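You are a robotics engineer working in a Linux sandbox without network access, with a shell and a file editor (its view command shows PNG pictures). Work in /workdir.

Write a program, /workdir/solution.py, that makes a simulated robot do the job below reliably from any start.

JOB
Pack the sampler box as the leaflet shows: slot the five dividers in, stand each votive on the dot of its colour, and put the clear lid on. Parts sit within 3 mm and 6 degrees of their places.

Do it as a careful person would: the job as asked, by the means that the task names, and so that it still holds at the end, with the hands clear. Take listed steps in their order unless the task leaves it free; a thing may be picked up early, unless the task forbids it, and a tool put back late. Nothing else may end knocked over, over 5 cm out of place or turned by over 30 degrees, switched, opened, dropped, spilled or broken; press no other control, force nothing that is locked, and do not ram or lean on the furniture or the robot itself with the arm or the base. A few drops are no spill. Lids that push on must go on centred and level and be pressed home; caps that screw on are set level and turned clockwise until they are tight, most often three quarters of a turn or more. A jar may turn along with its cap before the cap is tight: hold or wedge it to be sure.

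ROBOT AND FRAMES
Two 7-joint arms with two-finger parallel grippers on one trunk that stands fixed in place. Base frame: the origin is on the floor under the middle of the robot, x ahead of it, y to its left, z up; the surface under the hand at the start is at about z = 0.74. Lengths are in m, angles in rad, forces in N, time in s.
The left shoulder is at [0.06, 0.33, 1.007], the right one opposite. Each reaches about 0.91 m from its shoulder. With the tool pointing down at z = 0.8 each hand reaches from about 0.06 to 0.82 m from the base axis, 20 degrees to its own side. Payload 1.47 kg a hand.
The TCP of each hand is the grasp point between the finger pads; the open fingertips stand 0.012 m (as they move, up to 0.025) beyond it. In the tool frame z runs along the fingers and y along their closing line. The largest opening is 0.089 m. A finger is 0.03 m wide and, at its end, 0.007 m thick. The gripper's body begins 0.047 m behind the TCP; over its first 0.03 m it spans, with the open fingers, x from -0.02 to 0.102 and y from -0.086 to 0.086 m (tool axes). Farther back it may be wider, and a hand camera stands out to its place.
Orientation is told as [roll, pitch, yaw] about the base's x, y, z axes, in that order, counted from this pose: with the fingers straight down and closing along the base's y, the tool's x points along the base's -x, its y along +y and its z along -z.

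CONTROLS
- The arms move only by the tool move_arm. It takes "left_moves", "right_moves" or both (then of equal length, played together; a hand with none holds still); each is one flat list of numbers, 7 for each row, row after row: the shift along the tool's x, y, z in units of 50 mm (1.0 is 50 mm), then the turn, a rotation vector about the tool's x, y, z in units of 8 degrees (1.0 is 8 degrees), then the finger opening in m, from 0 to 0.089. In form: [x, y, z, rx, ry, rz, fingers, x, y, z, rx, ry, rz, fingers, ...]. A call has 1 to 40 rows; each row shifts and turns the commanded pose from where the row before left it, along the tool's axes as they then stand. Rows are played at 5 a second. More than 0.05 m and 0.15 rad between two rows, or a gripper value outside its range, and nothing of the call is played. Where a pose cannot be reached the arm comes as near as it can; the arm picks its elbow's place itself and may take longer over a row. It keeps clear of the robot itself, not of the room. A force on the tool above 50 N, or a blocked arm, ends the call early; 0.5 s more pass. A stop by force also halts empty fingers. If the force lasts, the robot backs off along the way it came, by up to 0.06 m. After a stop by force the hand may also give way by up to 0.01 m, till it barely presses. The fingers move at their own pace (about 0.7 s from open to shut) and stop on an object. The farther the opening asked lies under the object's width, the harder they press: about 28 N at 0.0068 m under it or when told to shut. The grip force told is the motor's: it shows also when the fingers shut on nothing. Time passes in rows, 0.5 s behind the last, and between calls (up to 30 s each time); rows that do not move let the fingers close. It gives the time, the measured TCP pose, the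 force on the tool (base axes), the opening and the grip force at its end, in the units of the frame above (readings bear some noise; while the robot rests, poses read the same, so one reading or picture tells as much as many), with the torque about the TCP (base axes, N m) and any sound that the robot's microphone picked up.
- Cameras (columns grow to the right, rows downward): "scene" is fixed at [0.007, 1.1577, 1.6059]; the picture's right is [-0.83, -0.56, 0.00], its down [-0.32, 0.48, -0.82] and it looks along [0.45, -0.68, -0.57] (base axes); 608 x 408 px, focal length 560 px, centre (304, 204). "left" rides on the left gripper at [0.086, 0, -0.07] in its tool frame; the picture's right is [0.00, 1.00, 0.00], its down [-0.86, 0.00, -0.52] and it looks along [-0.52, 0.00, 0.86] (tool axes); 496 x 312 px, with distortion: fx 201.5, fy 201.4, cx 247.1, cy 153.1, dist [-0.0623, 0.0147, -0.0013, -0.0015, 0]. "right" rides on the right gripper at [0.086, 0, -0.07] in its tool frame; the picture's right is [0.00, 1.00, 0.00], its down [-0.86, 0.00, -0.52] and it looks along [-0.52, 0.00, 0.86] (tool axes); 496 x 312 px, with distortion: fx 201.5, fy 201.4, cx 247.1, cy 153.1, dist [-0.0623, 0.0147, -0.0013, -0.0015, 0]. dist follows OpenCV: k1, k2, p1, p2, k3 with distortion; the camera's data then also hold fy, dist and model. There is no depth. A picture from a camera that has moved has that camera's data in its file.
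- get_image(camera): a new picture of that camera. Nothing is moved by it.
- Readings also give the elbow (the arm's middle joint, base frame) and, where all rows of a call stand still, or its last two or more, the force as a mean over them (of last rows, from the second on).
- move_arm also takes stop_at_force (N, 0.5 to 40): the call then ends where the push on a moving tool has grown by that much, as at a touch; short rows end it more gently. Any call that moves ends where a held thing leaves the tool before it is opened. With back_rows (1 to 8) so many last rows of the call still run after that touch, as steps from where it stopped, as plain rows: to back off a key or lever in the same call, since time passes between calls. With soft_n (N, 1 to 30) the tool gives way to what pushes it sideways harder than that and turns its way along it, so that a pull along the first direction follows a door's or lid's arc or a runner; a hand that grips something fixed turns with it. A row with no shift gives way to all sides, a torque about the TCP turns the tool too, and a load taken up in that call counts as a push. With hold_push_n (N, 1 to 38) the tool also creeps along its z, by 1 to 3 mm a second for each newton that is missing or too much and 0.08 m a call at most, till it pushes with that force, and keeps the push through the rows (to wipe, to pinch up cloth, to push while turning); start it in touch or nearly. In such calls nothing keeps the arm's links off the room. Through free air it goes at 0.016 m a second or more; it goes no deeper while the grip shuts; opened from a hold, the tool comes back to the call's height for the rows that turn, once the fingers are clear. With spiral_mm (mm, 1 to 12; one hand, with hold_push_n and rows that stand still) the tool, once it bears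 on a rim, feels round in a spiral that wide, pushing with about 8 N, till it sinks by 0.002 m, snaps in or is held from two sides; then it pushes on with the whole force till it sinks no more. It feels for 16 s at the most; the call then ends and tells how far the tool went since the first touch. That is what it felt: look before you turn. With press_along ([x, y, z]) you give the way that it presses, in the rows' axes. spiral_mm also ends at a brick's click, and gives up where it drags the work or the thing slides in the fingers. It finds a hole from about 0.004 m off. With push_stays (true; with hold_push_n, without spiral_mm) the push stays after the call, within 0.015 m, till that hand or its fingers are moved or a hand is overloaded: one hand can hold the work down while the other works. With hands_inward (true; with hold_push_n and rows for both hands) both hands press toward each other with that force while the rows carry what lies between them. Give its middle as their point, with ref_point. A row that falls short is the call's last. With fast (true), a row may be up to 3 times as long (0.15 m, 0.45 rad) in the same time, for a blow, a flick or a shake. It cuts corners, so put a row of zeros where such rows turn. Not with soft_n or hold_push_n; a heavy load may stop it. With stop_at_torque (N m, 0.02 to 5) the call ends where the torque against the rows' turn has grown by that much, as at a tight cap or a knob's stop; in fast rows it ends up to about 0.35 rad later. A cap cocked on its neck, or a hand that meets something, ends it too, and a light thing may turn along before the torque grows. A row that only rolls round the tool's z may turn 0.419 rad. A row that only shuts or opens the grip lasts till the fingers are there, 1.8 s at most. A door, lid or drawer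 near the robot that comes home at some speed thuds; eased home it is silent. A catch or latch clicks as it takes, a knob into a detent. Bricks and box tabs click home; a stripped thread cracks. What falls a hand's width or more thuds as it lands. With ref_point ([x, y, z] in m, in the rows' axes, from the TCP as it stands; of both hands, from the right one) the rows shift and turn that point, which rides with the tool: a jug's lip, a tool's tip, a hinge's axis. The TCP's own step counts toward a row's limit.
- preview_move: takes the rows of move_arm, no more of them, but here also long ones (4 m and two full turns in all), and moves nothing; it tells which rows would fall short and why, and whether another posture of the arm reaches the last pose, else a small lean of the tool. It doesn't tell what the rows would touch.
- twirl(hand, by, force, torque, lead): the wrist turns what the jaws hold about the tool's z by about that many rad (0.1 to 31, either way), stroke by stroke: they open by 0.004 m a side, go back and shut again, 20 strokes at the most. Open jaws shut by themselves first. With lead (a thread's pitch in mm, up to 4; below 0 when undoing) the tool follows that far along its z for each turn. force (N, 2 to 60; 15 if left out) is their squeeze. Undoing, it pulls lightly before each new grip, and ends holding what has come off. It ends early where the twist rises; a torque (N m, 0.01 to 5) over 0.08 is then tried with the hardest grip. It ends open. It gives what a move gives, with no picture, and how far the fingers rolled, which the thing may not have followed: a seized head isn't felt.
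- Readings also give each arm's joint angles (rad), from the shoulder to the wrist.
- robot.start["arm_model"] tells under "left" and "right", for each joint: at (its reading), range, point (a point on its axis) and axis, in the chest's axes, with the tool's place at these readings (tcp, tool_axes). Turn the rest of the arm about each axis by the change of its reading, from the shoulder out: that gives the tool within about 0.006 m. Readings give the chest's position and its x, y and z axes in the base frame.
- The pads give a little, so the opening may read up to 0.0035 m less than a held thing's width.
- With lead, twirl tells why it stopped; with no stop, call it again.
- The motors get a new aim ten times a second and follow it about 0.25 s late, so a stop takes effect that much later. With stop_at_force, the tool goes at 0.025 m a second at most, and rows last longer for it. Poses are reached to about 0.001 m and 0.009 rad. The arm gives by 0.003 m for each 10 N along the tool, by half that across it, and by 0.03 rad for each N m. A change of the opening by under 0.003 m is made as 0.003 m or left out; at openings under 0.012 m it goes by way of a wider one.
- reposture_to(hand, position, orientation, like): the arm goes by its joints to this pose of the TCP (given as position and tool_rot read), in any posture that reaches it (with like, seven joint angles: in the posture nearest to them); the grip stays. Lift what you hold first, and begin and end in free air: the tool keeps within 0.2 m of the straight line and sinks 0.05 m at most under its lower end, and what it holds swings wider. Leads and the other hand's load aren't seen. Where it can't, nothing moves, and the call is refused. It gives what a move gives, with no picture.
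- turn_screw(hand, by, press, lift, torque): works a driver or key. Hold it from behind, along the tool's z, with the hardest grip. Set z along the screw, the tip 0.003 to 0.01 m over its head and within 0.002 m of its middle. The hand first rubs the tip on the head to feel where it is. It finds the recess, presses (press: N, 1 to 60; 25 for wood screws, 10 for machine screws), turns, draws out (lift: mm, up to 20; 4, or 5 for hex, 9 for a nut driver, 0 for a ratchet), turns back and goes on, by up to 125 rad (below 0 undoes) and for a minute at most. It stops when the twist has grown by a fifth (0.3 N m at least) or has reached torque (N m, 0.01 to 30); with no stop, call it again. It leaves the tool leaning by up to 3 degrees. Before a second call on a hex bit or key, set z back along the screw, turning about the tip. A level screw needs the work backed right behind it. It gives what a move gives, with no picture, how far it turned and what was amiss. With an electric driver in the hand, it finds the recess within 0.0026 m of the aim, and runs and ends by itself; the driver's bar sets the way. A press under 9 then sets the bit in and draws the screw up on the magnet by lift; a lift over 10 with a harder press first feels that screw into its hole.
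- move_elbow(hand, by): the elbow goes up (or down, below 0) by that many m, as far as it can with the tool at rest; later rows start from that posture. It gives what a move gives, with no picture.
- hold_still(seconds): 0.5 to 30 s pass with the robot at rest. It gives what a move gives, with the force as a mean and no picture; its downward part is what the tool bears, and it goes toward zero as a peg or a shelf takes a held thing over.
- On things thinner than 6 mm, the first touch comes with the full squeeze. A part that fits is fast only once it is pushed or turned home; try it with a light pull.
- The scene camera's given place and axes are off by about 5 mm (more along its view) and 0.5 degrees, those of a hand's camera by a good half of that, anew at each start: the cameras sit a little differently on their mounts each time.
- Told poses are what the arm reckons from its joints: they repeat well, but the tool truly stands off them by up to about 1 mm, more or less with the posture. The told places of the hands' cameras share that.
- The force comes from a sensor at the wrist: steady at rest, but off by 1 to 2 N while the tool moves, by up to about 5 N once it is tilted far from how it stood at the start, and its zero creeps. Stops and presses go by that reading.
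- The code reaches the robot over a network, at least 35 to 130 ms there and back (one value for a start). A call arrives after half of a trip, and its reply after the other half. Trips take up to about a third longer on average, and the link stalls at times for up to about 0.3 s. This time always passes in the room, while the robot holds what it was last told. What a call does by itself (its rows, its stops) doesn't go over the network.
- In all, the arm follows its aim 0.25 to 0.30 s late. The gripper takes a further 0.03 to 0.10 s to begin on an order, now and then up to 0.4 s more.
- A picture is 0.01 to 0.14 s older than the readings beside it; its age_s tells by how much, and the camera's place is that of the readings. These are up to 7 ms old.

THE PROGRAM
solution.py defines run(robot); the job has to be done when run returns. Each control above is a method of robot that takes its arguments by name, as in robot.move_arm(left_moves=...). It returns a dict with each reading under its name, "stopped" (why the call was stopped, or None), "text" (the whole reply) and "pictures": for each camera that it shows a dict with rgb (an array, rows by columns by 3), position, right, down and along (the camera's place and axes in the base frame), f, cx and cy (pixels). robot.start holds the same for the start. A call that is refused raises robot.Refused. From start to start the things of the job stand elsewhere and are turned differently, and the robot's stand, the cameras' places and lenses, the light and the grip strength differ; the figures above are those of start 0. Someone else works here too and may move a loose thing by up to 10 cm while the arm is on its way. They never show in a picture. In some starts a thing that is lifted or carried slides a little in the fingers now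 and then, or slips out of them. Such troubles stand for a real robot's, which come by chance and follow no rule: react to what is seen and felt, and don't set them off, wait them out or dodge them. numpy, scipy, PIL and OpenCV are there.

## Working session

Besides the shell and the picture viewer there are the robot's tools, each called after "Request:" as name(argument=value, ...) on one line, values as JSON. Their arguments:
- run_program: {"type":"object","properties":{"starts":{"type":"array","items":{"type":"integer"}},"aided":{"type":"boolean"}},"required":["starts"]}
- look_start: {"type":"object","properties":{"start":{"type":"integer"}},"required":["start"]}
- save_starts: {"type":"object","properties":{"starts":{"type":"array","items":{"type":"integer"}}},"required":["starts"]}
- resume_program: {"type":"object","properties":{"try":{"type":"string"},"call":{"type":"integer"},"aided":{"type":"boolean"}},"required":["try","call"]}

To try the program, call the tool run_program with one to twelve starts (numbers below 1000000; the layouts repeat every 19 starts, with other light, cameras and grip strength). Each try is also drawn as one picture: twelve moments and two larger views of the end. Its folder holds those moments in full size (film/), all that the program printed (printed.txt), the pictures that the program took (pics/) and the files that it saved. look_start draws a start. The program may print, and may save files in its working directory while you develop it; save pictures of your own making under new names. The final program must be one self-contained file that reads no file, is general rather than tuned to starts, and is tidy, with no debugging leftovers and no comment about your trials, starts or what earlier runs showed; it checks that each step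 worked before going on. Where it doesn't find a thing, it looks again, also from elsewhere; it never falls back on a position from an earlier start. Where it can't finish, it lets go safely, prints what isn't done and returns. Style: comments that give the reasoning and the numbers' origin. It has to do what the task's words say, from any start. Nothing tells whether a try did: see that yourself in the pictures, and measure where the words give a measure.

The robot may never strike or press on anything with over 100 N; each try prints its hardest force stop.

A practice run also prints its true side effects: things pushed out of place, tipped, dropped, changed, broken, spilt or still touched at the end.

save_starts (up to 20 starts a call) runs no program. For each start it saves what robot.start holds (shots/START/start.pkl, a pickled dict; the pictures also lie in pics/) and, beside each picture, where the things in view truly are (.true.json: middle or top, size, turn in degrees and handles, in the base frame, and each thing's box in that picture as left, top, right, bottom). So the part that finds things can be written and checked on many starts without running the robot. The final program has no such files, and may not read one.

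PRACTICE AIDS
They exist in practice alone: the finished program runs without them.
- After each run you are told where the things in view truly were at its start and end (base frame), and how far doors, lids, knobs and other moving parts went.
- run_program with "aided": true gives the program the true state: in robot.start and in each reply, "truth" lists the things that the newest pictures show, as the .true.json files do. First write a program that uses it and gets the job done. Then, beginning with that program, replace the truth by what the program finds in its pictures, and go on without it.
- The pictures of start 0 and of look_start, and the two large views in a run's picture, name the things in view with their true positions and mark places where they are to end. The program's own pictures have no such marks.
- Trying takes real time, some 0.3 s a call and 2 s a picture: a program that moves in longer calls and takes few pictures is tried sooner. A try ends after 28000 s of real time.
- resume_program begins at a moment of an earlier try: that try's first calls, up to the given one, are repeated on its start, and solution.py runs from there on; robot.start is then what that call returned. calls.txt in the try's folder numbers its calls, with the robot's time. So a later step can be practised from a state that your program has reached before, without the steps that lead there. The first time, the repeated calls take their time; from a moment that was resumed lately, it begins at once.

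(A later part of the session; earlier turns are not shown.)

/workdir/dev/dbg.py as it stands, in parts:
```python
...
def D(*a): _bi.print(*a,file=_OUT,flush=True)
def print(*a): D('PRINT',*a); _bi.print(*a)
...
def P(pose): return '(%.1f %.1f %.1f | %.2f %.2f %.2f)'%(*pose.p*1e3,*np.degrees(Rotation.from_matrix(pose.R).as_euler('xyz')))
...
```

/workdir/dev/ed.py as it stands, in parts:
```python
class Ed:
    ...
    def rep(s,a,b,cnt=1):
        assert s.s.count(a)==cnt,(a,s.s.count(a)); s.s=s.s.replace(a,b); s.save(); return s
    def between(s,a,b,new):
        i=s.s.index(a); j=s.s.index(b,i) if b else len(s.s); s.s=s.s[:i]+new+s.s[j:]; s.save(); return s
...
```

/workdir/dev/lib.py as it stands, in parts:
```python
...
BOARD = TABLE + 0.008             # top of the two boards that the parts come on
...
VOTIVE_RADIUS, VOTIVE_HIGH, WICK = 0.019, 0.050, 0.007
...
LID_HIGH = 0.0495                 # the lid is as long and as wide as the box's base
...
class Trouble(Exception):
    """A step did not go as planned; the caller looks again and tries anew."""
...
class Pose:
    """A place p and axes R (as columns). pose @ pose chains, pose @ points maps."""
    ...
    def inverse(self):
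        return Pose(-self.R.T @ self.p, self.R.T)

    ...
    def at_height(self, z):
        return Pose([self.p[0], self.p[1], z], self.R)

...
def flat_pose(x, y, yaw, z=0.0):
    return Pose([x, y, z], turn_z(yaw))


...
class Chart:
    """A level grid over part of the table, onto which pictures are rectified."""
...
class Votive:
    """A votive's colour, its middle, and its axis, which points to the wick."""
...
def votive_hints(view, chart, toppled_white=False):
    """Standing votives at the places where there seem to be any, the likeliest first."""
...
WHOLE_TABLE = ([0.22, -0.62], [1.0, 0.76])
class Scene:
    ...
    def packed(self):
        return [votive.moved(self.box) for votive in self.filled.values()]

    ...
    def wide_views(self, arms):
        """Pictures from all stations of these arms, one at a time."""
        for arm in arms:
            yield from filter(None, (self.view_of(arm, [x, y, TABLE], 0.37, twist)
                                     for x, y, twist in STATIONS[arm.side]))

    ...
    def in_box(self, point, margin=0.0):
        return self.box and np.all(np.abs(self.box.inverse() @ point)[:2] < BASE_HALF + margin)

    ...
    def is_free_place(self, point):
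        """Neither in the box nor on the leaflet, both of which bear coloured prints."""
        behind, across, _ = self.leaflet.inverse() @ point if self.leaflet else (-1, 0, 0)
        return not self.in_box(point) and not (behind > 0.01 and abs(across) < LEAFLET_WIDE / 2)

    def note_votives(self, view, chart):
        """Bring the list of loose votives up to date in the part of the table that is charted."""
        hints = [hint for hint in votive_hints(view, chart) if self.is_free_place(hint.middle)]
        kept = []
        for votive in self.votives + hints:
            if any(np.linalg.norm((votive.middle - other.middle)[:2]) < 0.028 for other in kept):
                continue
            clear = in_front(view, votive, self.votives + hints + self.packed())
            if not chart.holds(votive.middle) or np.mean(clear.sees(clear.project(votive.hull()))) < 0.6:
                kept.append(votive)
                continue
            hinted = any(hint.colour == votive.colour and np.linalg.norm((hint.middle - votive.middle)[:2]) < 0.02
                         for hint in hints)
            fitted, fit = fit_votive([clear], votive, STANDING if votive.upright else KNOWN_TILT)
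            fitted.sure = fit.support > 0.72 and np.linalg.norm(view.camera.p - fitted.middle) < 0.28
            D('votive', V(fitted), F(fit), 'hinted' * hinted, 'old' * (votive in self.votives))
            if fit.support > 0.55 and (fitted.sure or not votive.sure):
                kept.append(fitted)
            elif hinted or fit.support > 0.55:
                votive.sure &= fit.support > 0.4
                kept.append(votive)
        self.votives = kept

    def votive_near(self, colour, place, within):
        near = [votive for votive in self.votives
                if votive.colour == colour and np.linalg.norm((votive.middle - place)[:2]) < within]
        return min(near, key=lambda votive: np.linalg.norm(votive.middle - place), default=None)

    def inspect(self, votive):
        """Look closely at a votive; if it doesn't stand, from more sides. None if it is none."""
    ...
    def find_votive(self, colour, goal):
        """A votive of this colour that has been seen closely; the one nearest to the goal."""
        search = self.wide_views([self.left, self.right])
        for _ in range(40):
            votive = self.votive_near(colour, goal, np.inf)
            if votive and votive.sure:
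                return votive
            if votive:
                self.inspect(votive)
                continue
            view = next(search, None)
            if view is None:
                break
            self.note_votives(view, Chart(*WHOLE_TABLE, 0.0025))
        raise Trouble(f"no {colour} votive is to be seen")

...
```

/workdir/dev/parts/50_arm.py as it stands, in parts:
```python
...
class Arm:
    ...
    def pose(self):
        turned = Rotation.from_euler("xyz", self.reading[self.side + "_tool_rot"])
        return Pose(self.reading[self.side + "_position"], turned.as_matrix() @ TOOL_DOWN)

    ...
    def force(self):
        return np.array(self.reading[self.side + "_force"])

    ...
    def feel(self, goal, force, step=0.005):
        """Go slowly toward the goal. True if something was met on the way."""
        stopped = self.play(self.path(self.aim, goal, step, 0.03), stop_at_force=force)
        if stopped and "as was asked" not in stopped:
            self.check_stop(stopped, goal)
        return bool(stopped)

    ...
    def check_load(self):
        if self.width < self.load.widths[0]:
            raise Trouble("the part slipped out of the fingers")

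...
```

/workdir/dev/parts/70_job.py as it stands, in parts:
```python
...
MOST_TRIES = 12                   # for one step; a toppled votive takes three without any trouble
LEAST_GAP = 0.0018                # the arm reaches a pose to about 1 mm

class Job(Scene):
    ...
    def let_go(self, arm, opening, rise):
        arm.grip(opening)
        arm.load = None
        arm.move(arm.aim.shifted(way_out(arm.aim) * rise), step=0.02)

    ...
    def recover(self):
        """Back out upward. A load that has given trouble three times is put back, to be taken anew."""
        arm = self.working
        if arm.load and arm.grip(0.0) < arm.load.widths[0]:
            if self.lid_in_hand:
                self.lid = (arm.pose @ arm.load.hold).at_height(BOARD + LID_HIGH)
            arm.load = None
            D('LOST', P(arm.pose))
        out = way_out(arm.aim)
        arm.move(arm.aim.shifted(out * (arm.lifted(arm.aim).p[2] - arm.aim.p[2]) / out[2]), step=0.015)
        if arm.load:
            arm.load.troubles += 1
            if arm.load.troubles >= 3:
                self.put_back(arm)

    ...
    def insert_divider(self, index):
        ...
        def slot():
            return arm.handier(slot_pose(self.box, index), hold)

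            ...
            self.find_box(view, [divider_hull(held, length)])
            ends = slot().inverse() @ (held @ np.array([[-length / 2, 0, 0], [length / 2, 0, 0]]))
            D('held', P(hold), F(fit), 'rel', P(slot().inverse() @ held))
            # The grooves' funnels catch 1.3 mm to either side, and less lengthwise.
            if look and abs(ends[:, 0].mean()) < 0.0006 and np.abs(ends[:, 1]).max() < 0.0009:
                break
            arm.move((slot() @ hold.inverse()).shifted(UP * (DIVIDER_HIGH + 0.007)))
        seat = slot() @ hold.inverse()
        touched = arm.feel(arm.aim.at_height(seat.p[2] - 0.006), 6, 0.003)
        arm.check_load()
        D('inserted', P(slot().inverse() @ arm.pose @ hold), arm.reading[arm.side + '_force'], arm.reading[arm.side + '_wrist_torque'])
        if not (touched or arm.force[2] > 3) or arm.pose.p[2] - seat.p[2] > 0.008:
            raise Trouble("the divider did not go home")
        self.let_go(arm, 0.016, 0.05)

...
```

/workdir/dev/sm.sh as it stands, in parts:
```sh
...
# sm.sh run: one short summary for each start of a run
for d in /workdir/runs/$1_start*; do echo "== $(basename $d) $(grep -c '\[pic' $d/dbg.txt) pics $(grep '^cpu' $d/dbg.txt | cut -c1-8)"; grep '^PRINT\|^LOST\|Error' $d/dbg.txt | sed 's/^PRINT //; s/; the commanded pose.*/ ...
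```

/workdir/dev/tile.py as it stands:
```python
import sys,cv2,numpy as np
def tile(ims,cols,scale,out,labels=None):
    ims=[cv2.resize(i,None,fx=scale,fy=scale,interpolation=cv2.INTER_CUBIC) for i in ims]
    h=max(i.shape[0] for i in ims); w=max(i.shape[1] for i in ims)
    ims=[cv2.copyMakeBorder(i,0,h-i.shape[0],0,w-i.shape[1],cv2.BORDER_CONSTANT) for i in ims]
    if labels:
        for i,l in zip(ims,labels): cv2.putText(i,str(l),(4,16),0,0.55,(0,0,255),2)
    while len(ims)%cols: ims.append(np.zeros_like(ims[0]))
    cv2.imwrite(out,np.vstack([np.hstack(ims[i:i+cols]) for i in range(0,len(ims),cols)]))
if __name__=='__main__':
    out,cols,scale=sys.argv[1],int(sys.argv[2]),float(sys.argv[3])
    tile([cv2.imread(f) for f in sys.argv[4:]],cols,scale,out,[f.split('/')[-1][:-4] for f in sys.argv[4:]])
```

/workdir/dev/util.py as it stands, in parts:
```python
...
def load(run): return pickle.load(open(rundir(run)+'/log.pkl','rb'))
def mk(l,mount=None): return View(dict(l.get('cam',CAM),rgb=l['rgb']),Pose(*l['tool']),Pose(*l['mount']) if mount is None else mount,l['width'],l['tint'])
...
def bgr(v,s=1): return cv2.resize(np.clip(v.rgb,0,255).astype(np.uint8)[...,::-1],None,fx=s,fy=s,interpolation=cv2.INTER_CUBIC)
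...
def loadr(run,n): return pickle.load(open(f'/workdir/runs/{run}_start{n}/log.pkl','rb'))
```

```bash
cd /workdir/dev; cat util.py | head -60; cat r.sh; grep -v '^votive\|^divider\|^place' ../runs/021_start15/dbg.txt | sed -n '/^rack/,$p' | sed 's/doubt \[[^]]*\]//; s/ el=.*as=[0-9.]*//' | cut -c1-170 | head -48
```

```text
import sys,glob,pickle,json; sys.path.insert(0,'/workdir/dev')
from lib import *
from tile import tile
np.set_printoptions(suppress=True,linewidth=200,precision=4)
CAM=dict(f=201.5,fy=201.4,cx=247.1,cy=153.1,dist=[-0.0623,0.0147,-0.0013,-0.0015,0])
def rundir(run): return sorted(glob.glob(f'/workdir/runs/{run}*'))[0]
def load(run): return pickle.load(open(rundir(run)+'/log.pkl','rb'))
def mk(l,mount=None): return View(dict(l.get('cam',CAM),rgb=l['rgb']),Pose(*l['tool']),Pose(*l['mount']) if mount is None else mount,l['width'],l['tint'])
def P(pose): return '(%.1f %.1f %.1f | %.2f %.2f %.2f)'%(*pose.p*1e3,*np.degrees(Rotation.from_matrix(pose.R).as_euler('xyz')))
def F(fit): return 'sup %.2f n %d doubt %s'%(fit.support,fit.count,np.round(fit.doubt*1e3,2).tolist())
def bgr(v,s=1): return cv2.resize(np.clip(v.rgb,0,255).astype(np.uint8)[...,::-1],None,fx=s,fy=s,interpolation=cv2.INTER_CUBIC)
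def dots(im,v,pts,s,col=(0,0,255),r=1):
    for u in v.project(np.asarray(pts).reshape(-1,3)): cv2.circle(im,tuple(np.clip(np.round((u+.5)*s-.5),-999,9999).astype(int).tolist()),r,col,-1)
    return im
def ortho(v,frame,w,h,res):
    a,b=np.meshgrid((np.arange(int(w/res))+.5)*res-w/2,(np.arange(int(h/res))+.5)*res-h/2)
    return np.clip(v.sample(v.rgb,v.project(frame@np.dstack([a,-b,0*a])),cv2.INTER_CUBIC),0,255).astype(np.uint8)[...,::-1].copy()
NOM=Pose([0.0863,0,-0.0698],Rotation.from_euler('zyx',[90,-31.15,0],degrees=True).as_matrix())
def old(l,m):
    cam=camera_pose(l['pic']); return View(l['pic'],cam@NOM.inverse(),NOM.nudged(m),0.089,np.ones(3))
def loads(n,pre=('009','010','011')):
    for p in pre:
        g=glob.glob(f'/workdir/runs/{p}_start{n}/log.pkl')
        if g: return pickle.load(open(g[0],'rb'))
def V(v): return '%s(%.1f %.1f %.1f | %.2f %.2f %.2f)%s'%(v.colour,*v.middle*1e3,*v.axis,'!'*bool(v.sure))
import lib
lib.P,lib.F,lib.V=P,F,V
lib.D=lambda *a:None
def loadr(run,n): return pickle.load(open(f'/workdir/runs/{run}_start{n}/log.pkl','rb'))
#!/bin/bash
# run a scratch script given on stdin inside dev/
cd /workdir/dev; cat > _s$$.py; OMP_NUM_THREADS=1 OPENBLAS_NUM_THREADS=1 python3 _s$$.py "$@"; rm -f _s$$.py
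rack (638.9 -422.3 776.1 | 0.00 -0.00 89.95) sup 0.95 n 122 
  mv r n=3 t=108.5 p=[638.4, -420.1, 832.7] miss=[0.3, 0.5, 0.1] [-0.2, 0.1, 0.1] F=[0.5, -0.3, 0.4] w=0.0072/0 el=[0.26, -0.31, 1.23] q=[0.2, 0.6, -0.3, 1.7, 0.0, 0.9, 1
  mv r n=10 t=111.2 p=[638.3, -420.2, 787.6] miss=[0.4, 0.6, 0.2] [-0.2, 0.1, 0.1] F=[0.4, -0.5, 0.4] w=0.0072/0 el=[0.27, -0.31, 1.22] q=[0.2, 0.6, -0.3, 1.8, 0.0, 0.8, 
  mv r n=2 t=112.4 p=[638.4, -420.1, 787.9] miss=[0.2, 0.3, -0.2] [-0.2, 0.0, 0.0] F=[0.6, -0.2, 0.3] w=0.0029/20 el=[0.27, -0.31, 1.22] q=[0.2, 0.6, -0.3, 1.8, 0.0, 0.8,
  mv r n=7 t=114.5 p=[638.3, -420.1, 848.0] miss=[0.3, 0.6, -0.2] [-0.0, 0.0, 0.1] F=[0.3, 0.0, 0.0] w=0.0029/20 el=[0.25, -0.31, 1.24] q=[0.2, 0.5, -0.4, 1.7, 0.0, 0.9, 
  mv r n=22 t=119.6 p=[552.1, -111.3, 827.7] miss=[-0.4, 0.6, 0.8] [0.1, 0.2, 0.3] F=[-0.1, 0.1, -0.2] w=0.0029/20 el=[0.19, -0.27, 1.27] q=[0.4, 0.3, 0.0, 2.1, -0.1, 0.6
  [pic 17 right insert_divider/slot_divider/work t=120 cpu=8]
box (552.8 -136.7 0.0 | 0.00 0.00 176.82) sup 0.98 n 220 
held (0.2 0.1 12.0 | 179.97 -9.25 0.20) sup 1.00 n 44  rel (0.1 -0.4 40.9 | 0.16 -0.13 -0.48)
  mv r n=2 t=120.9 p=[552.4, -110.8, 821.3] miss=[0.2, 0.3, 0.6] [0.1, 0.1, 0.1] F=[-0.2, 0.3, -0.3] w=0.0029/20 el=[0.19, -0.27, 1.27] q=[0.4, 0.3, 0.0, 2.1, -0.2, 0.6, 
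  [pic 18 right insert_divider/slot_divider/work t=121 cpu=8]
box (552.7 -136.6 0.0 | 0.00 0.00 176.81) sup 1.00 n 204 
held (0.2 0.1 12.0 | 179.97 -9.25 0.21) sup 1.00 n 44  rel (0.4 -0.1 34.4 | 0.17 -0.15 0.01)
  mv r n=15 t=123.8 p=[552.3, -110.2, 799.7] miss=[3.1, -0.4, -18.6] [0.0, 0.4, 0.1] F=[-0.2, 0.6, 0.6] w=0.0032/20 el=[0.2, -0.26, 1.26] q=[0.4, 0.4, 0.0, 2.1, -0.2, 0.5
inserted (0.3 0.3 12.9 | 0.06 -0.43 -0.13) [-0.2, 0.6, 0.6] [-0.03, -0.17, -0.04]
PRINT slot in divider 1: the divider did not go home
  mv r n=2 t=124.9 p=[552.4, -110.2, 799.9] miss=[0.1, -0.0, -0.2] [-0.1, -0.2, -0.0] F=[-0.6, 0.5, 0.2] w=0.0029/20 el=[0.2, -0.26, 1.26] q=[0.4, 0.4, 0.0, 2.1, -0.2, 0.
  mv r n=8 t=127.2 p=[552.2, -110.2, 875.1] miss=[-0.1, -0.0, -0.1] [-0.1, -0.4, -0.0] F=[-0.3, 0.3, -0.3] w=0.0029/20 el=[0.17, -0.28, 1.28] q=[0.4, 0.2, 0.0, 2.1, -0.1,
  mv r n=4 t=128.7 p=[551.4, -111.6, 828.4] miss=[-0.6, 1.1, 0.0] [-0.1, 0.1, -0.1] F=[-0.2, 0.2, -0.4] w=0.0029/20 el=[0.19, -0.27, 1.27] q=[0.4, 0.3, 0.0, 2.1, -0.1, 0.
  [pic 19 right insert_divider/slot_divider/work t=129 cpu=8]
box (553.5 -136.2 0.0 | 0.00 0.00 176.76) sup 1.00 n 214 
held (-2.2 0.2 11.1 | 179.98 -9.10 0.14) sup 0.90 n 38  rel (-3.8 -1.4 41.9 | 0.00 -0.13 0.06)
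  mv r n=2 t=129.9 p=[555.3, -110.4, 821.1] miss=[-0.1, 0.4, 0.2] [-0.1, 0.1, 0.0] F=[0.0, 0.4, -0.2] w=0.0029/20 el=[0.2, -0.27, 1.26] q=[0.4, 0.4, 0.0, 2.1, -0.2, 0.6, 
  [pic 20 right insert_divider/slot_divider/work t=130 cpu=8]
box (553.3 -136.3 0.0 | 0.00 0.00 176.77) sup 0.99 n 222 
held (-0.7 0.3 11.5 | 179.98 -9.14 0.11) sup 0.80 n 35  rel (1.4 0.0 34.5 | 0.02 -0.10 0.08)
  mv r n=2 t=131.3 p=[553.4, -109.5, 820.9] miss=[-0.3, -0.5, 0.5] [-0.1, 0.1, 0.0] F=[-0.1, 0.1, -0.2] w=0.0029/20 el=[0.2, -0.27, 1.26] q=[0.4, 0.3, 0.0, 2.1, -0.2, 0.6
  [pic 21 right insert_divider/slot_divider/work t=131 cpu=9]
box (553.5 -136.3 0.0 | 0.00 0.00 176.78) sup 1.00 n 204 
held (-0.5 0.3 11.5 | 179.98 -9.14 0.10) sup 0.80 n 35  rel (0.0 0.6 34.4 | 0.01 -0.09 0.11)
  mv r n=15 t=134.3 p=[554.0, -110.2, 801.0] miss=[3.7, 0.3, -20.2] [-0.1, 0.2, 0.0] F=[-0.6, -0.2, 1.1] w=0.0029/20 el=[0.21, -0.26, 1.26] q=[0.4, 0.4, 0.0, 2.1, -0.2, 0
inserted (0.5 -0.2 14.6 | -0.17 -0.26 -0.04) [-0.6, -0.2, 1.1] [0.0, -0.14, -0.03]
PRINT slot in divider 1: the divider did not go home
  mv r n=2 t=135.3 p=[554.1, -110.1, 801.0] miss=[0.1, -0.1, 0.0] [0.0, 0.0, 0.0] F=[-0.9, -0.2, 0.9] w=0.0029/20 el=[0.21, -0.26, 1.26] q=[0.4, 0.4, 0.0, 2.1, -0.2, 0.5,
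  mv r n=7 t=137.4 p=[554.0, -109.8, 874.4] miss=[-0.1, -0.2, 0.6] [-0.1, -0.6, -0.1] F=[0.0, 0.3, -0.1] w=0.0029/20 el=[0.17, -0.28, 1.28] q=[0.4, 0.3, 0.0, 2.0, -0.1, 0
  mv r n=4 t=138.9 p=[552.3, -110.2, 827.8] miss=[-0.6, -0.0, 0.6] [0.3, -0.1, -0.1] F=[0.4, 0.5, -0.3] w=0.0029/20 el=[0.19, -0.27, 1.27] q=[0.4, 0.3, 0.0, 2.1, -0.1, 0.
  [pic 22 right insert_divider/slot_divider/work t=139 cpu=9]
box (553.4 -136.1 0.0 | 0.00 0.00 176.73) sup 1.00 n 214 
held (-0.2 0.2 11.6 | 179.98 -9.15 0.11) sup 0.77 n 34  rel (-1.0 -0.2 41.4 | 0.42 0.07 0.15)
  mv r n=2 t=140.3 p=[553.6, -109.8, 821.2] miss=[0.2, 0.0, 0.3] [0.3, -0.0, -0.1] F=[-0.1, 0.4, -0.2] w=0.0029/20 el=[0.2, -0.27, 1.26] q=[0.4, 0.3, 0.0, 2.1, -0.1, 0.6,
  [pic 23 right insert_divider/slot_divider/work t=140 cpu=9]
box (553.2 -136.0 0.0 | 0.00 0.00 176.73) sup 1.00 n 204 
held (-0.5 0.2 11.5 | 179.98 -9.15 0.12) sup 0.77 n 34  rel (-0.1 0.3 34.5 | 0.41 0.06 0.12)
  mv r n=15 t=143.2 p=[553.1, -109.7, 800.4] miss=[2.9, -0.1, -19.7] [0.2, 0.1, -0.2] F=[-0.4, -0.3, 0.6] w=0.0029/21 el=[0.2, -0.26, 1.26] q=[0.4, 0.4, 0.0, 2.1, -0.2, 0
inserted (-0.3 0.1 13.9 | 0.23 -0.14 0.22) [-0.4, -0.3, 0.6] [0.02, 0.0, 0.01]
PRINT slot in divider 1: the divider did not go home
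  mv r n=2 t=144.3 p=[553.3, -109.6, 800.9] miss=[0.3, -0.1, -0.5] [-0.1, -0.3, -0.1] F=[-0.1, 0.4, 0.9] w=0.0029/19 el=[0.21, -0.26, 1.26] q=[0.4, 0.4, 0.0, 2.1, -0.2, 0
  mv r n=7 t=146.3 p=[553.3, -109.5, 874.7] miss=[0.1, -0.4, 0.3] [-0.2, -0.4, 0.1] F=[-0.1, 0.5, 0.0] w=0.0029/20 el=[0.17, -0.28, 1.28] q=[0.4, 0.3, 0.0, 2.0, -0.1, 0.7
```

```bash
cd /workdir/dev; ./r.sh <<'E'
from util import *
L=loadr('021',15)
ims=[bgr(mk(L[i]),2)[100:624,200:800] for i in (18,19,23,26)]
cv2.imwrite('/workdir/v/j15.png',np.vstack([np.hstack(ims[:2]),np.hstack(ims[2:])]))
for i in range(16,28):
    t=L[i]['truth']
    print(i,L[i]['tag'][:20],[(x.get('name'),x.get('middle') or x.get('top'),x.get('turn') or x.get('turn_deg')) for x in (t or []) if 'long' in str(x.get('name'))][:2] if isinstance(t,list) else type(t))
print(str(L[18]['truth'])[:600])
E
```

```text
16 take_divider/slot_di [('long divider', None, None), ('long divider', None, None)]
17 insert_divider/slot_ [('long divider', None, None), ('long divider', None, None)]
18 insert_divider/slot_ [('long divider', None, None), ('long divider', None, None)]
19 insert_divider/slot_ [('long divider', None, None), ('long divider', None, None)]
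20 insert_divider/slot_ [('long divider', None, None), ('long divider', None, None)]
21 insert_divider/slot_ [('long divider', None, None), ('long divider', None, None)]
22 insert_divider/slot_ [('long divider', None, None), ('long divider', None, None)]
23 insert_divider/slot_ [('long divider', None, None), ('long divider', None, None)]
24 take_divider/slot_di [('long divider', None, None), ('long divider', None, None)]
25 insert_divider/slot_ [('long divider', None, None), ('long divider', None, None)]
26 insert_divider/slot_ [('long divider', None, None), ('long divider', None, None)]
27 insert_divider/slot_ [('long divider', None, None), ('long divider', None, None)]
[{'name': 'sampler box', 'centre': [0.552, -0.137, 0.757], 'size': [0.232, 0.18, 0.035], 'yaw': 177.0, 'tilt': 0, 'foot_top_z': [0.74, 0.775]}, {'name': 'long divider', 'centre': [0.669, -0.423, 0.762], 'size': [0.214, 0.003, 0.028], 'yaw': -90.0, 'tilt': 0, 'foot_top_z': [0.748, 0.776]}, {'name': 'long divider', 'centre': [0.555, -0.111, 0.796], 'size': [0.214, 0.003, 0.028], 'yaw': -3.0, 'tilt': 0, 'foot_top_z': [0.781, 0.81]}, {'name': 'short divider', 'centre': [0.607, -0.423, 0.762], 'size': [0.162, 0.003, 0.028], 'yaw': -90.0, 'tilt': 0, 'foot_top_z': [0.748, 0.776]}, {'name': 'short div
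```

View /workdir/v/j15.png

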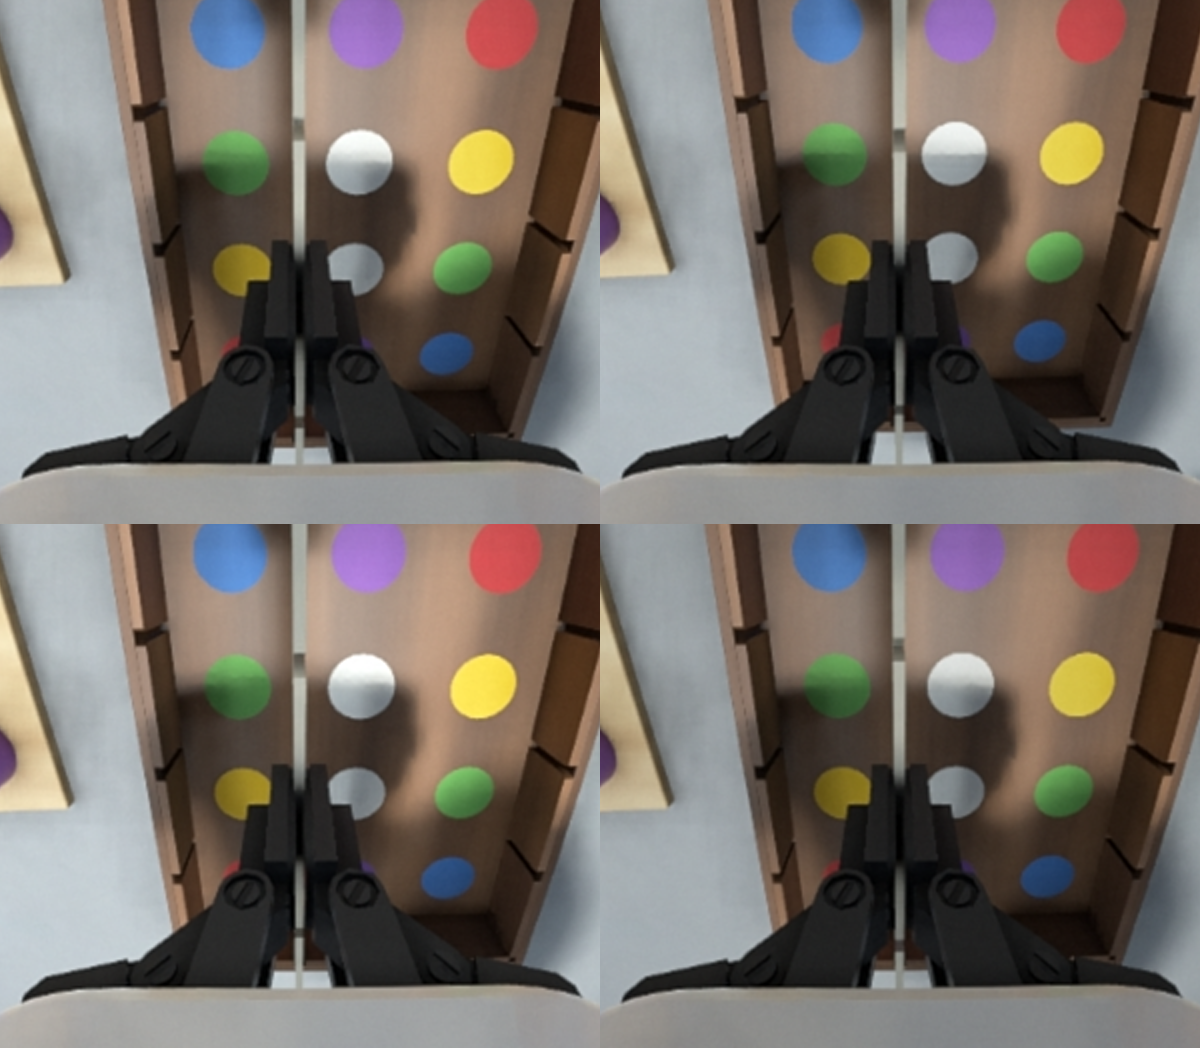

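```bash
cd /workdir/dev; ./r.sh <<'E'
from util import *
L=loadr('021',15)
for i in range(16,28):
    t=L[i]['truth']
    b=[x for x in t if x['name']=='sampler box']
    print(i,L[i]['tag'][:12],np.round(np.array(L[i]['tool'][0])*1e3,1),[(x['centre'],x['yaw'],x['tilt'],x['foot_top_z']) for x in t if 'long' in x['name'] and (x['centre'][2]>0.77 or i in(16,24)) and x['centre'][0]<0.65], b and (b[0]['centre'],b[0]['yaw']))
E
```

```text
16 take_divider [ 638.8 -446.4  841.4] [([0.638, -0.423, 0.762], -90.0, 0, [0.748, 0.776])] ([0.552, -0.137, 0.757], 177.0)
17 insert_divid [ 552.2 -110.9  827.8] [([0.554, -0.112, 0.802], -4.0, 0, [0.788, 0.816])] ([0.552, -0.137, 0.757], 177.0)
18 insert_divid [ 552.4 -110.6  821.2] [([0.555, -0.111, 0.796], -3.0, 0, [0.781, 0.81])] ([0.552, -0.137, 0.757], 177.0)
19 insert_divid [ 551.4 -111.2  828.3] [([0.554, -0.112, 0.803], -3.0, 7, [0.776, 0.829])] ([0.553, -0.137, 0.757], 177.0)
20 insert_divid [ 555.  -110.1  820.9] [([0.558, -0.111, 0.795], -3.0, 7, [0.769, 0.822])] ([0.553, -0.137, 0.757], 177.0)
21 insert_divid [ 553.6 -109.4  820.9] [([0.556, -0.11, 0.795], -3.0, 7, [0.769, 0.822])] ([0.553, -0.137, 0.757], 177.0)
22 insert_divid [ 552.3 -110.   827.9] [([0.555, -0.111, 0.802], -3.0, 7, [0.775, 0.83])] ([0.553, -0.137, 0.757], 177.0)
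23 insert_divid [ 553.3 -109.6  820.9] [([0.556, -0.11, 0.796], -3.0, 7, [0.768, 0.823])] ([0.553, -0.137, 0.757], 177.0)
24 take_divider [ 669.8 -445.7  841.8] [([0.638, -0.422, 0.762], -90.0, 0, [0.748, 0.776])] ([0.553, -0.137, 0.757], 177.0)
25 insert_divid [ 552.9 -109.3  828.6] [([0.556, -0.11, 0.803], -3.0, 0, [0.789, 0.818])] ([0.553, -0.137, 0.757], 177.0)
26 insert_divid [ 552.7 -109.4  821.6] [([0.556, -0.11, 0.796], -3.0, 0, [0.782, 0.81])] ([0.553, -0.137, 0.757], 177.0)
27 insert_divid [ 552.7 -109.3  821.8] [([0.556, -0.11, 0.797], -3.0, 0, [0.782, 0.811])] ([0.553, -0.137, 0.757], 177.0)
```

```bash
cd /workdir/dev; ./r.sh <<'E'
from util import *
import re
for n in (15,21,24):
    L=loadr('021',n)
    lines=open(f'/workdir/runs/021_start{n}/dbg.txt').read().split('\n')
    last=None
    for k,l in enumerate(lines):
        m=re.match(r'  \[pic (\d+)',l)
        if m: last=int(m.group(1))
        if 'did not go home' in l and not (n==15 and last<24):
            print(n,l,lines[k-1])
            for i in (last-1,last,last+1,last+2):
                t=L[i]['truth']; b=[x for x in t if x['name']=='sampler box']
                if not b: continue
                B=flat_pose(*b[0]['centre'][:2],np.radians(b[0]['yaw']))
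                tool=Pose(*L[i]['tool'])
                for x in t:
                    if 'divider' in x['name'] and x['centre'][2]>0.78:
                        print('   ',i,'in box',np.round(B.inverse()@x['centre']*1e3,1),'in tool',np.round(tool.inverse()@x['centre']*1e3,1),x['yaw'],x['tilt'],x['foot_top_z'],b[0]['centre'],b[0]['yaw'])
E
```

```text
15 PRINT slot in divider 5: the divider did not go home inserted (0.8 0.3 24.8 | -0.00 0.15 -0.26) [0.1, -0.1, 0.1] [0.02, -0.01, -0.03]
    50 in box [ 51.1  -1.3 796. ] in tool [-0.1  0.5 26.2] -93.0 0 [0.782, 0.81] [0.555, -0.135, 0.757] 177.0
    51 in box [ 52.1  -1.3 796. ] in tool [-0.4  0.7 26.3] -93.0 0 [0.782, 0.81] [0.555, -0.135, 0.757] 177.0
    52 in box [ 52.1  -0.3 804. ] in tool [-0.   0.6 25.8] -94.0 0 [0.789, 0.818] [0.555, -0.135, 0.757] 177.0
    53 in box [ 51.2  -2.3 796. ] in tool [-0.5  0.6 26.3] -93.0 0 [0.782, 0.811] [0.555, -0.135, 0.757] 177.0
21 PRINT slot in divider 2: the divider did not go home inserted (0.1 -0.4 24.0 | 0.11 -0.41 -0.13) [0.2, -0.4, -0.1] [0.09, 0.0, 0.04]
    23 in box [ -1.2  25.  796. ] in tool [-2.2  0.9 24.7] -5.0 0 [0.782, 0.811] [0.586, -0.047, 0.757] 175.0
    24 in box [ -0.3  26.1 796. ] in tool [-2.6  0.6 24.7] -5.0 0 [0.782, 0.811] [0.586, -0.047, 0.757] 175.0
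    25 in box [  0.7  26.2 804. ] in tool [-2.7  0.2 23.7] -4.0 1 [0.787, 0.82] [0.587, -0.046, 0.757] 175.0
    26 in box [ -1.3  26.  797. ] in tool [-2.   0.5 24.1] -5.0 1 [0.78, 0.813] [0.587, -0.046, 0.757] 175.0
21 PRINT slot in divider 5: the divider did not go home inserted (0.0 -0.6 25.7 | -0.17 0.05 -0.12) [0.1, -0.8, -0.3] [0.12, 0.0, 0.05]
    40 in box [ 50.2   0.4 803. ] in tool [-2.6 -1.2 25.3] 85.0 0 [0.789, 0.818] [0.588, -0.045, 0.757] 175.0
    41 in box [ 51.2   0.5 796. ] in tool [-2.3 -1.6 24.9] 85.0 0 [0.782, 0.811] [0.588, -0.045, 0.757] 175.0
    42 in box [ 51.2  -0.5 803. ] in tool [-1.9 -0.8 25. ] 86.0 0 [0.788, 0.817] [0.589, -0.045, 0.757] 175.0
    43 in box [ 52.2  -0.4 796. ] in tool [-1.9 -1.2 25.1] 85.0 1 [0.782, 0.811] [0.589, -0.045, 0.757] 175.0
24 PRINT slot in divider 3: the divider did not go home inserted (0.0 0.3 24.2 | -0.11 -0.06 -0.18) [-0.9, -0.1, -0.9] [0.0, -0.14, -0.01]
    30 in box [-52.2  -1.4 796. ] in tool [-1.4  0.1 26.2] 4.0 0 [0.782, 0.811] [0.547, 0.109, 0.757] 94.0
    31 in box [-51.2  -0.4 796. ] in tool [-2.  -0.1 26.1] 4.0 0 [0.782, 0.811] [0.547, 0.109, 0.757] 94.0
    32 in box [-52.1   0.6 803. ] in tool [-2.1  0.  26. ] 4.0 0 [0.789, 0.817] [0.548, 0.109, 0.757] 94.0
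    33 in box [-51.2  -0.4 796. ] in tool [-1.9 -0.2 25.9] 4.0 0 [0.782, 0.81] [0.548, 0.109, 0.757] 94.0
```

```bash
cd /workdir/runs; grep -B6 -A1 '^LOST' 0*/dbg.txt | grep 'PRINT\|LOST' | sed 's/\/dbg.txt[-:]/ /; s/; the commanded pose.*//' | cut -c1-190 | head -50; ls -d 0* | wc -l
```

```text
016_start3 PRINT put_lid_on: the right arm: stopped in row 10 (right hand): the held thing left the tool
016_start3 LOST (480.4 -422.4 1020.0 | 179.89 0.06 40.48)
017_start1 PRINT slot_divider[1]: the right arm: stopped in row 8 (right hand): the held thing left the tool
017_start1 LOST (621.2 -318.6 848.6 | -179.71 -9.11 -91.88)
017_start4 PRINT stand_votive[8]: the left arm: stopped in row 5 (left hand): the held thing left the tool
017_start4 LOST (734.9 478.5 840.9 | 179.89 0.11 11.38)
019_start1 PRINT slot in divider 1: the right arm: stopped in row 6 (right hand): the held thing left the tool
019_start1 LOST (590.4 -318.1 833.1 | -179.89 -9.05 -91.48)
019_start1 PRINT stand votive 4 (red) on its dot: the left arm: stopped in row 5 (left hand): the held thing left the tool
019_start1 LOST (576.9 271.9 857.1 | 179.89 -0.06 -6.62)
019_start2 PRINT slot in divider 3: the right arm: stopped in row 7 (right hand): the held thing left the tool
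019_start2 LOST (543.0 -320.8 847.3 | 180.00 -9.22 -89.70)
019_start2 PRINT slot in divider 3: the right arm: stopped in row 7 (right hand): the held thing left the tool
019_start2 LOST (573.7 -320.6 847.9 | 180.00 -9.22 -89.70)
019_start3 PRINT stand votive 7 (white) on its dot: the left arm: stopped in row 5 (left hand): the held thing left the tool
019_start3 LOST (583.5 332.3 850.6 | -179.94 0.00 -0.66)
019_start5 PRINT stand votive 5 (purple) on its dot: the left arm: stopped in row 8 (left hand): the held thing left the tool
019_start5 LOST (559.6 285.9 865.5 | 179.89 0.11 -6.39)
021_start16 PRINT stand votive 1 (blue) on its dot: the left arm: stopped in row 8 (left hand): the held thing left the tool
021_start16 LOST (710.3 -24.4 877.0 | 179.89 -19.82 -36.07)
022_start20 PRINT trouble the right arm: stopped in row 6 (right hand): the held thing left the tool
022_start20 LOST (359.0 175.8 830.4 | -175.59 38.10 -146.88)
76
```

```bash
cd /workdir/dev; ./r.sh <<'E'
from ed import Ed
e=Ed('70_job.py')
e.between('''        touched = arm.feel(arm.aim.at_height(seat.p[2] - 0.006), 6, 0.003)''','''        self.let_go(arm, 0.016, 0.05)''','''        for _ in range(2):        # a funnel that has to nudge the box ends the first push
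            touched = arm.feel(arm.aim.at_height(seat.p[2] - 0.006), 6, 0.003) or arm.force[2] > 3
            arm.check_load()
            proud = arm.pose.p[2] - seat.p[2]
            D('inserted', P(slot().inverse() @ arm.pose @ hold), arm.reading[arm.side + '_force'], arm.reading[arm.side + '_wrist_torque'])
            if proud < 0.020:
                break
        if 0.008 < proud < 0.020:     # with one end caught it has tipped in the fingers: take it anew
            arm.load.troubles += MOST_TROUBLES
        if not touched or proud > 0.008:
            raise Trouble("the divider did not go home")
''')
e.rep('''            if arm.load.troubles >= 3:''','''            if arm.load.troubles >= MOST_TROUBLES:''')
e.rep('''A load that has given trouble three times is put back, to be taken anew.''','''A load that keeps giving trouble is put back, to be taken anew.''')
e.rep('''LEAST_GAP = 0.0018 ''','''MOST_TROUBLES = 3                 # with one grip
LEAST_GAP = 0.0018 ''')
E
cat ed.py; grep -n -A16 'seat = slot() @ hold.inverse()' parts/70_job.py; cat parts/40_votive.py
```

```text
class Ed:
    def __init__(s,p): s.p='/workdir/dev/parts/'+p if '/' not in p else p; s.s=open(s.p).read()
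    def rep(s,a,b,cnt=1):
        assert s.s.count(a)==cnt,(a,s.s.count(a)); s.s=s.s.replace(a,b); s.save(); return s
    def between(s,a,b,new):
        i=s.s.index(a); j=s.s.index(b,i) if b else len(s.s); s.s=s.s[:i]+new+s.s[j:]; s.save(); return s
    def save(s): open(s.p,'w').write(s.s)
144:        seat = slot() @ hold.inverse()
145-        for _ in range(2):        # a funnel that has to nudge the box ends the first push
146-            touched = arm.feel(arm.aim.at_height(seat.p[2] - 0.006), 6, 0.003) or arm.force[2] > 3
147-            arm.check_load()
148-            proud = arm.pose.p[2] - seat.p[2]
149-            D('inserted', P(slot().inverse() @ arm.pose @ hold), arm.reading[arm.side + '_force'], arm.reading[arm.side + '_wrist_torque'])
150-            if proud < 0.020:
151-                break
152-        if 0.008 < proud < 0.020:     # with one end caught it has tipped in the fingers: take it anew
153-            arm.load.troubles += MOST_TROUBLES
154-        if not touched or proud > 0.008:
155-            raise Trouble("the divider did not go home")
156-        self.let_go(arm, 0.016, 0.05)
157-
158-    def check_divider(self, index):
159-        """Seen from the side, a divider that stands proud or askew misses its model."""
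160-        arm, slot, length = self.working, slot_pose(self.box, index), SLOTS[index][2]
# -------------------------------------------------------------- seeing the votives
class Votive:
    """A votive's colour, its middle, and its axis, which points to the wick."""

    def __init__(self, colour, middle, axis=UP):
        self.colour, self.middle, self.axis = colour, np.array(middle, float), np.array(axis, float)
        self.sure = False         # whether a close look has shown it so

    def moved(self, pose):
        return Votive(self.colour, pose @ self.middle, pose.R @ self.axis)

    def shifted(self, by):
        return self.moved(Pose(by))

    @property
    def frame(self):
        return Pose(self.middle, axes_along(self.axis))

    @property
    def top(self):
        return self.middle + self.axis * VOTIVE_HIGH / 2

    @property
    def foot(self):
        return self.middle - self.axis * VOTIVE_HIGH / 2

    @property
    def upright(self):
        return self.axis[2] > np.cos(0.2)

    def rings(self, count, levels):
        """Points round its side, on rings from the foot to the top."""
        circle = ring(count) @ self.frame.R.T
        return line_between(self.foot + FOOT_RADIUS * circle, self.top + VOTIVE_RADIUS * circle,
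                            np.linspace(0, 1, levels)[:, None, None]).reshape(-1, 3)

    def hull(self):
        return self.rings(16, 2)

    def cloud(self):
        return np.r_[self.rings(40, 6), [self.top + WICK * self.axis]]

    def edges(self, view):
        return cone_edges(view, self.foot, self.top, FOOT_RADIUS, VOTIVE_RADIUS, self.colour)

    def top_edges(self, count, inside=None):
        """The rim of its top when it stands, halfway round the bevel."""
        circle = ring(count)
        return Edges(self.top - BEVEL / 2 * UP + (VOTIVE_RADIUS - 0.7 * BEVEL) * circle,
                     np.cross(UP, circle), circle, inside)


def in_front(view, votive, others):
    """The view without those of the other votives that could hide this one."""
    distance = np.linalg.norm(votive.middle - view.camera.p)
    return view.without([other.hull() for other in others
                         if 0.025 < np.linalg.norm(other.middle - votive.middle) < 0.2
                         and np.linalg.norm(other.middle - view.camera.p) < distance])


def fit_votive(views, guess, spread, error=0.008):
    """Fit a votive's place and axis; spread is for x, y, z and two angles of tilt."""
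    axes = axes_along(guess.axis)

    def votive(x):
        return Votive(guess.colour, guess.middle + x[:3], unit(axes @ [x[3], x[4], 1.0]))

    nearest = min(np.linalg.norm(view.camera.p - guess.middle) for view in views)
    reach = max(error * views[0].focal[0] / nearest, 2.0)
    fit = Fit(views, lambda x, view: votive(x).edges(view), np.zeros(5), spread,
              [*np.geomspace(reach, 2.0, 4)])
    return votive(fit.x), fit


def fit_top(views, guess):
    """Fit the rim of a standing votive's top, which is all that shows of it in the box."""
    fit = Fit(views, lambda x, _: [guess.shifted(np.r_[x, 0.0]).top_edges(40)],
              np.zeros(2), [0.004, 0.004], (5, 3, 2, 2))
    return guess.shifted(np.r_[fit.x, 0.0]), fit


STANDING = [0.01, 0.01, 0.004, 1e-6, 1e-6]
TOPPLED = [0.01, 0.01, 0.008, 0.5, 0.5]
KNOWN_LEVEL = [0.003, 0.003, 0.0002, 0.005, 0.005]
KNOWN_TILT = [0.004, 0.004, 0.0005, 0.01, 0.01]


def wick_shows(view, votive):
    """Whether a line sticks out of the top. A wick stands out by 20 grey levels or more, grain by 7."""
    to_eye = unit(view.camera.p - votive.top)
    across = np.arange(-10, 11)[:, None] * 0.0005 * unit(np.cross(to_eye, votive.axis))
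    pixels = view.project(votive.top + np.linspace(0.002, 0.006, 5)[:, None, None] * votive.axis + across)
    colours = view.sample(view.rgb, pixels, cv2.INTER_CUBIC).mean(0)
    ridge = np.sum((colours[6:-6] - colours[:-12]) * (colours[6:-6] - colours[12:]), axis=1)
    return to_eye @ votive.axis > -0.15 and view.sees(pixels).all() and ridge.max() > 14 ** 2


def colour_middle(views, guess):
    """The place near the guess that lies most in the middle of its colour in all the views."""
    places = guess.middle + np.array(list(itertools.product(np.arange(-0.024, 0.025, 0.002), repeat=3)))
    merit = 0.0
    for view in views:
        mask = view.masks["bright"] if guess.colour == "white" else view.lax_masks[guess.colour]
        blur = 0.8 * VOTIVE_RADIUS * view.focal[0] / np.linalg.norm(view.camera.p - guess.middle)
        merit += view.sample(cv2.GaussianBlur(mask * view.clear, (0, 0), blur), view.project(places))
    return places[merit.argmax()]


def fit_any_votive(views, guess):
    """The best fit of a votive near this one, standing or toppled in any direction."""
    def best_of(middles, axes, error):
        tries = [fit_votive(views, Votive(guess.colour, middle, axis),
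                            STANDING if abs(axis[2]) == 1 else TOPPLED, error)
                 for middle, axis in itertools.product(middles, axes)]
        return max(tries, key=lambda pair: pair[1].support + 0.1 * (abs(pair[0].axis[2]) > 0.9999)
                   + 0.2 * any(wick_shows(view, pair[0]) for view in views))

    # A toppled votive lies flat or leans on something: 70 degrees is near enough to both.
    votive, fit = best_of([guess.middle, colour_middle(views, guess)],
                          [UP, guess.axis, *unit(ring(8) + 0.36 * UP)], 0.008)
    # Its wick and its taper tell its top from its foot.
    for error in (0.012, 0.004):
        votive, fit = best_of([votive.middle], [UP, -UP, votive.axis, -votive.axis], error)
    return votive, fit


def colour_patches(view, chart, mask):
    """How well a votive's patch of this mask fits at each place (0 to about 0.6).

    Whether it stands or lies, a votive fills a disc 29 mm above the table. Taking off
    the wider surroundings leaves no peak on a large sheet.
    """
    share = view.sample(view.masks[mask] * view.clear, view.project(chart.points(TABLE + 0.029)))
    return (cv2.GaussianBlur(share, (0, 0), 0.010 / chart.step)
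            - cv2.GaussianBlur(share, (0, 0), 0.030 / chart.step))


def white_tops(view, chart):
    """The share of a top's rim that is sharp and lighter within; shadows are soft."""
    pixels = view.project(chart.points(TABLE + 0.054))
    light = np.log(view.sample(view.balanced[..., 2].copy(), pixels) + 0.05)
    white = view.sample(view.masks["white"] * view.clear, pixels)
    share = sum(np.clip((chart.shifted(light, 0.0155 * out) - chart.shifted(light, 0.0215 * out)) / 0.1, -1, 1)
                * chart.shifted(white, 0.0155 * out) for out in ring(20)) / 20
    return cv2.GaussianBlur(share, (0, 0), 0.002 / chart.step)


def votive_hints(view, chart, toppled_white=False):
    """Standing votives at the places where there seem to be any, the likeliest first."""
    merits = [(colour, colour_patches(view, chart, colour) / 0.27) for colour in PAINTS]
    merits.append(("white", white_tops(view, chart) / 0.72))
    if toppled_white:
        merits.append(("white", colour_patches(view, chart, "bright") / 0.4))
    hints = []
    for colour, merit in merits:
        peaks = (merit > 1) & (merit == ndimage.maximum_filter(merit, round(0.04 / chart.step)))
        hints += [(merit[i, j], Votive(colour, [*chart.xy[i, j], TABLE + 0.029])) for i, j in np.argwhere(peaks)]
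    return [votive for _, votive in sorted(hints, key=lambda hint: -hint[0])]
```

```bash
cd /workdir/dev; ./r.sh <<'E'
from ed import Ed
e=Ed('60_scene.py')
e.rep('''    def note_votives(self, view, chart):
        """Bring the list of loose votives up to date in the part of the table that is charted."""
        hints = [hint for hint in votive_hints(view, chart) if self.is_free_place(hint.middle)]
''','''    def note_votives(self, view, chart, missing=None):
        """Bring the list of loose votives up to date in the part of the table that is charted.

        A votive of the missing colour may have fallen, so weaker signs of it are followed up.
        """
        def may_be_loose(hint):
            return self.is_free_place(hint.middle) or hint.colour == missing and self.in_box(hint.middle) and all(
                np.linalg.norm(hint.middle - other.middle) > 0.03 for other in self.packed() if other.colour == missing)

        hints = list(filter(may_be_loose, votive_hints(view, chart, missing == "white")))
''')
e.between('''        search = self.wide_views([self.left, self.right])
        for _ in range(40):''','''        raise Trouble(f"no {colour} votive is to be seen")''','''        search = ((view, missing) for missing in (None, colour) for view in self.wide_views(self.arms))
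        for _ in range(60):
            votive = self.votive_near(colour, goal, np.inf)
            if votive and votive.sure:
                return votive
            if votive:
                self.inspect(votive)
                continue
            view, missing = next(search, (None, None))
            if view is None:
                break
            self.note_votives(view, Chart(*WHOLE_TABLE, 0.0025), missing)
''')
e=Ed('40_votive.py')
e.rep('def votive_hints(view, chart, toppled_white=False):','def votive_hints(view, chart, toppled_white):')
e=Ed('70_job.py')
e.rep('''            if self.lid_in_hand:
                self.lid = (arm.pose @ arm.load.hold).at_height(BOARD + LID_HIGH)
''','''            if self.lid_in_hand:      # what has slipped out is first sought under the hand
                self.lid = (arm.pose @ arm.load.hold).at_height(BOARD + LID_HIGH)
            elif isinstance(arm.load.hold, Votive):
                colour, place = arm.load.hold.colour, np.r_[arm.pose.p[:2], BOARD + VOTIVE_HIGH / 2]
                if not self.votive_near(colour, place, 0.04):
                    self.votives.append(Votive(colour, place))
''')
E
grep -n "votive_hints" parts/* *.py | grep -v '^lib.py' | cut -c1-140; ./build.sh dev/dbg.py; cat test_topple.py | head -50
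```

```text
parts/40_votive.py:148:def votive_hints(view, chart, toppled_white):
parts/60_scene.py:245:        hints = list(filter(may_be_loose, votive_hints(view, chart, missing == "white")))
t2.py:6:        hints=votive_hints(v,ch)


def _work(self):
    for arm in self.arms:
        arm.reposture(self.parking(arm))
    self.calibrate(self.left); self.survey(); self.calibrate(self.right)
    def attempt(f,*a):
        try:
            f(*a); return True
        except Trouble as t:
            print('trouble',t)
            with contextlib.suppress(Trouble): self.recover()
            return False
    for v in [v for v in self.votives if v.middle[0]>0.75]:
        v=self.votive_near(v.colour,v.middle,0.02)
        if v and not v.sure: self.inspect(v)
    top=[v for v in self.votives if not v.upright]
    print('toppled',[V(v) for v in top])
    colour=top[0].colour if top else 'green'
    index=[c for _,c in CELLS].index(colour)
    def stand(v):
        others=[o for o in self.votives if o.colour==colour and o is not v]
        for o in others: o.colour='white'
        last=v
        for k in range(6):
            if not self.carrier:
                self.spots=[]
                v=self.votive_near(colour,last.middle,0.1)
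                if not v.sure: v=self.inspect(v)
                if v.upright: print('STOOD after',k); return v
                plan=self.plan_aside(v)
                if not plan: print('NO PLAN',V(v)); return None
                self.choose_votive=lambda i:(self.votive_near(colour,v.middle,0.02) or v,*plan)
                sp=self.spots
                if not attempt(self.take_votive,index): continue
                self.spots=sp
            if attempt(self.set_votive_aside): last=self.votives[-1]
        print('FAILED'); return None
    v=stand(top[0]) if top else self.find_votive(colour,np.zeros(3))
    rng=np.random.default_rng(int(abs(self.box.p[0])*1e5))
    for rep in range(2):
        if v is None: break
        self.spots=self.bare_spots(self.right)
        v=self.votive_near(colour,v.middle,0.03)
        done=False
        for tilt in (60,50,70):
          for arm in (self.right,self.left):
            hold=votive_hold(colour,np.radians(tilt),0.012,TIP_HOLD)
            if done or self.best_pose(arm,hold,v,self.room_at(v,ROOMY))[0]<0.004: continue
            c=[]
```

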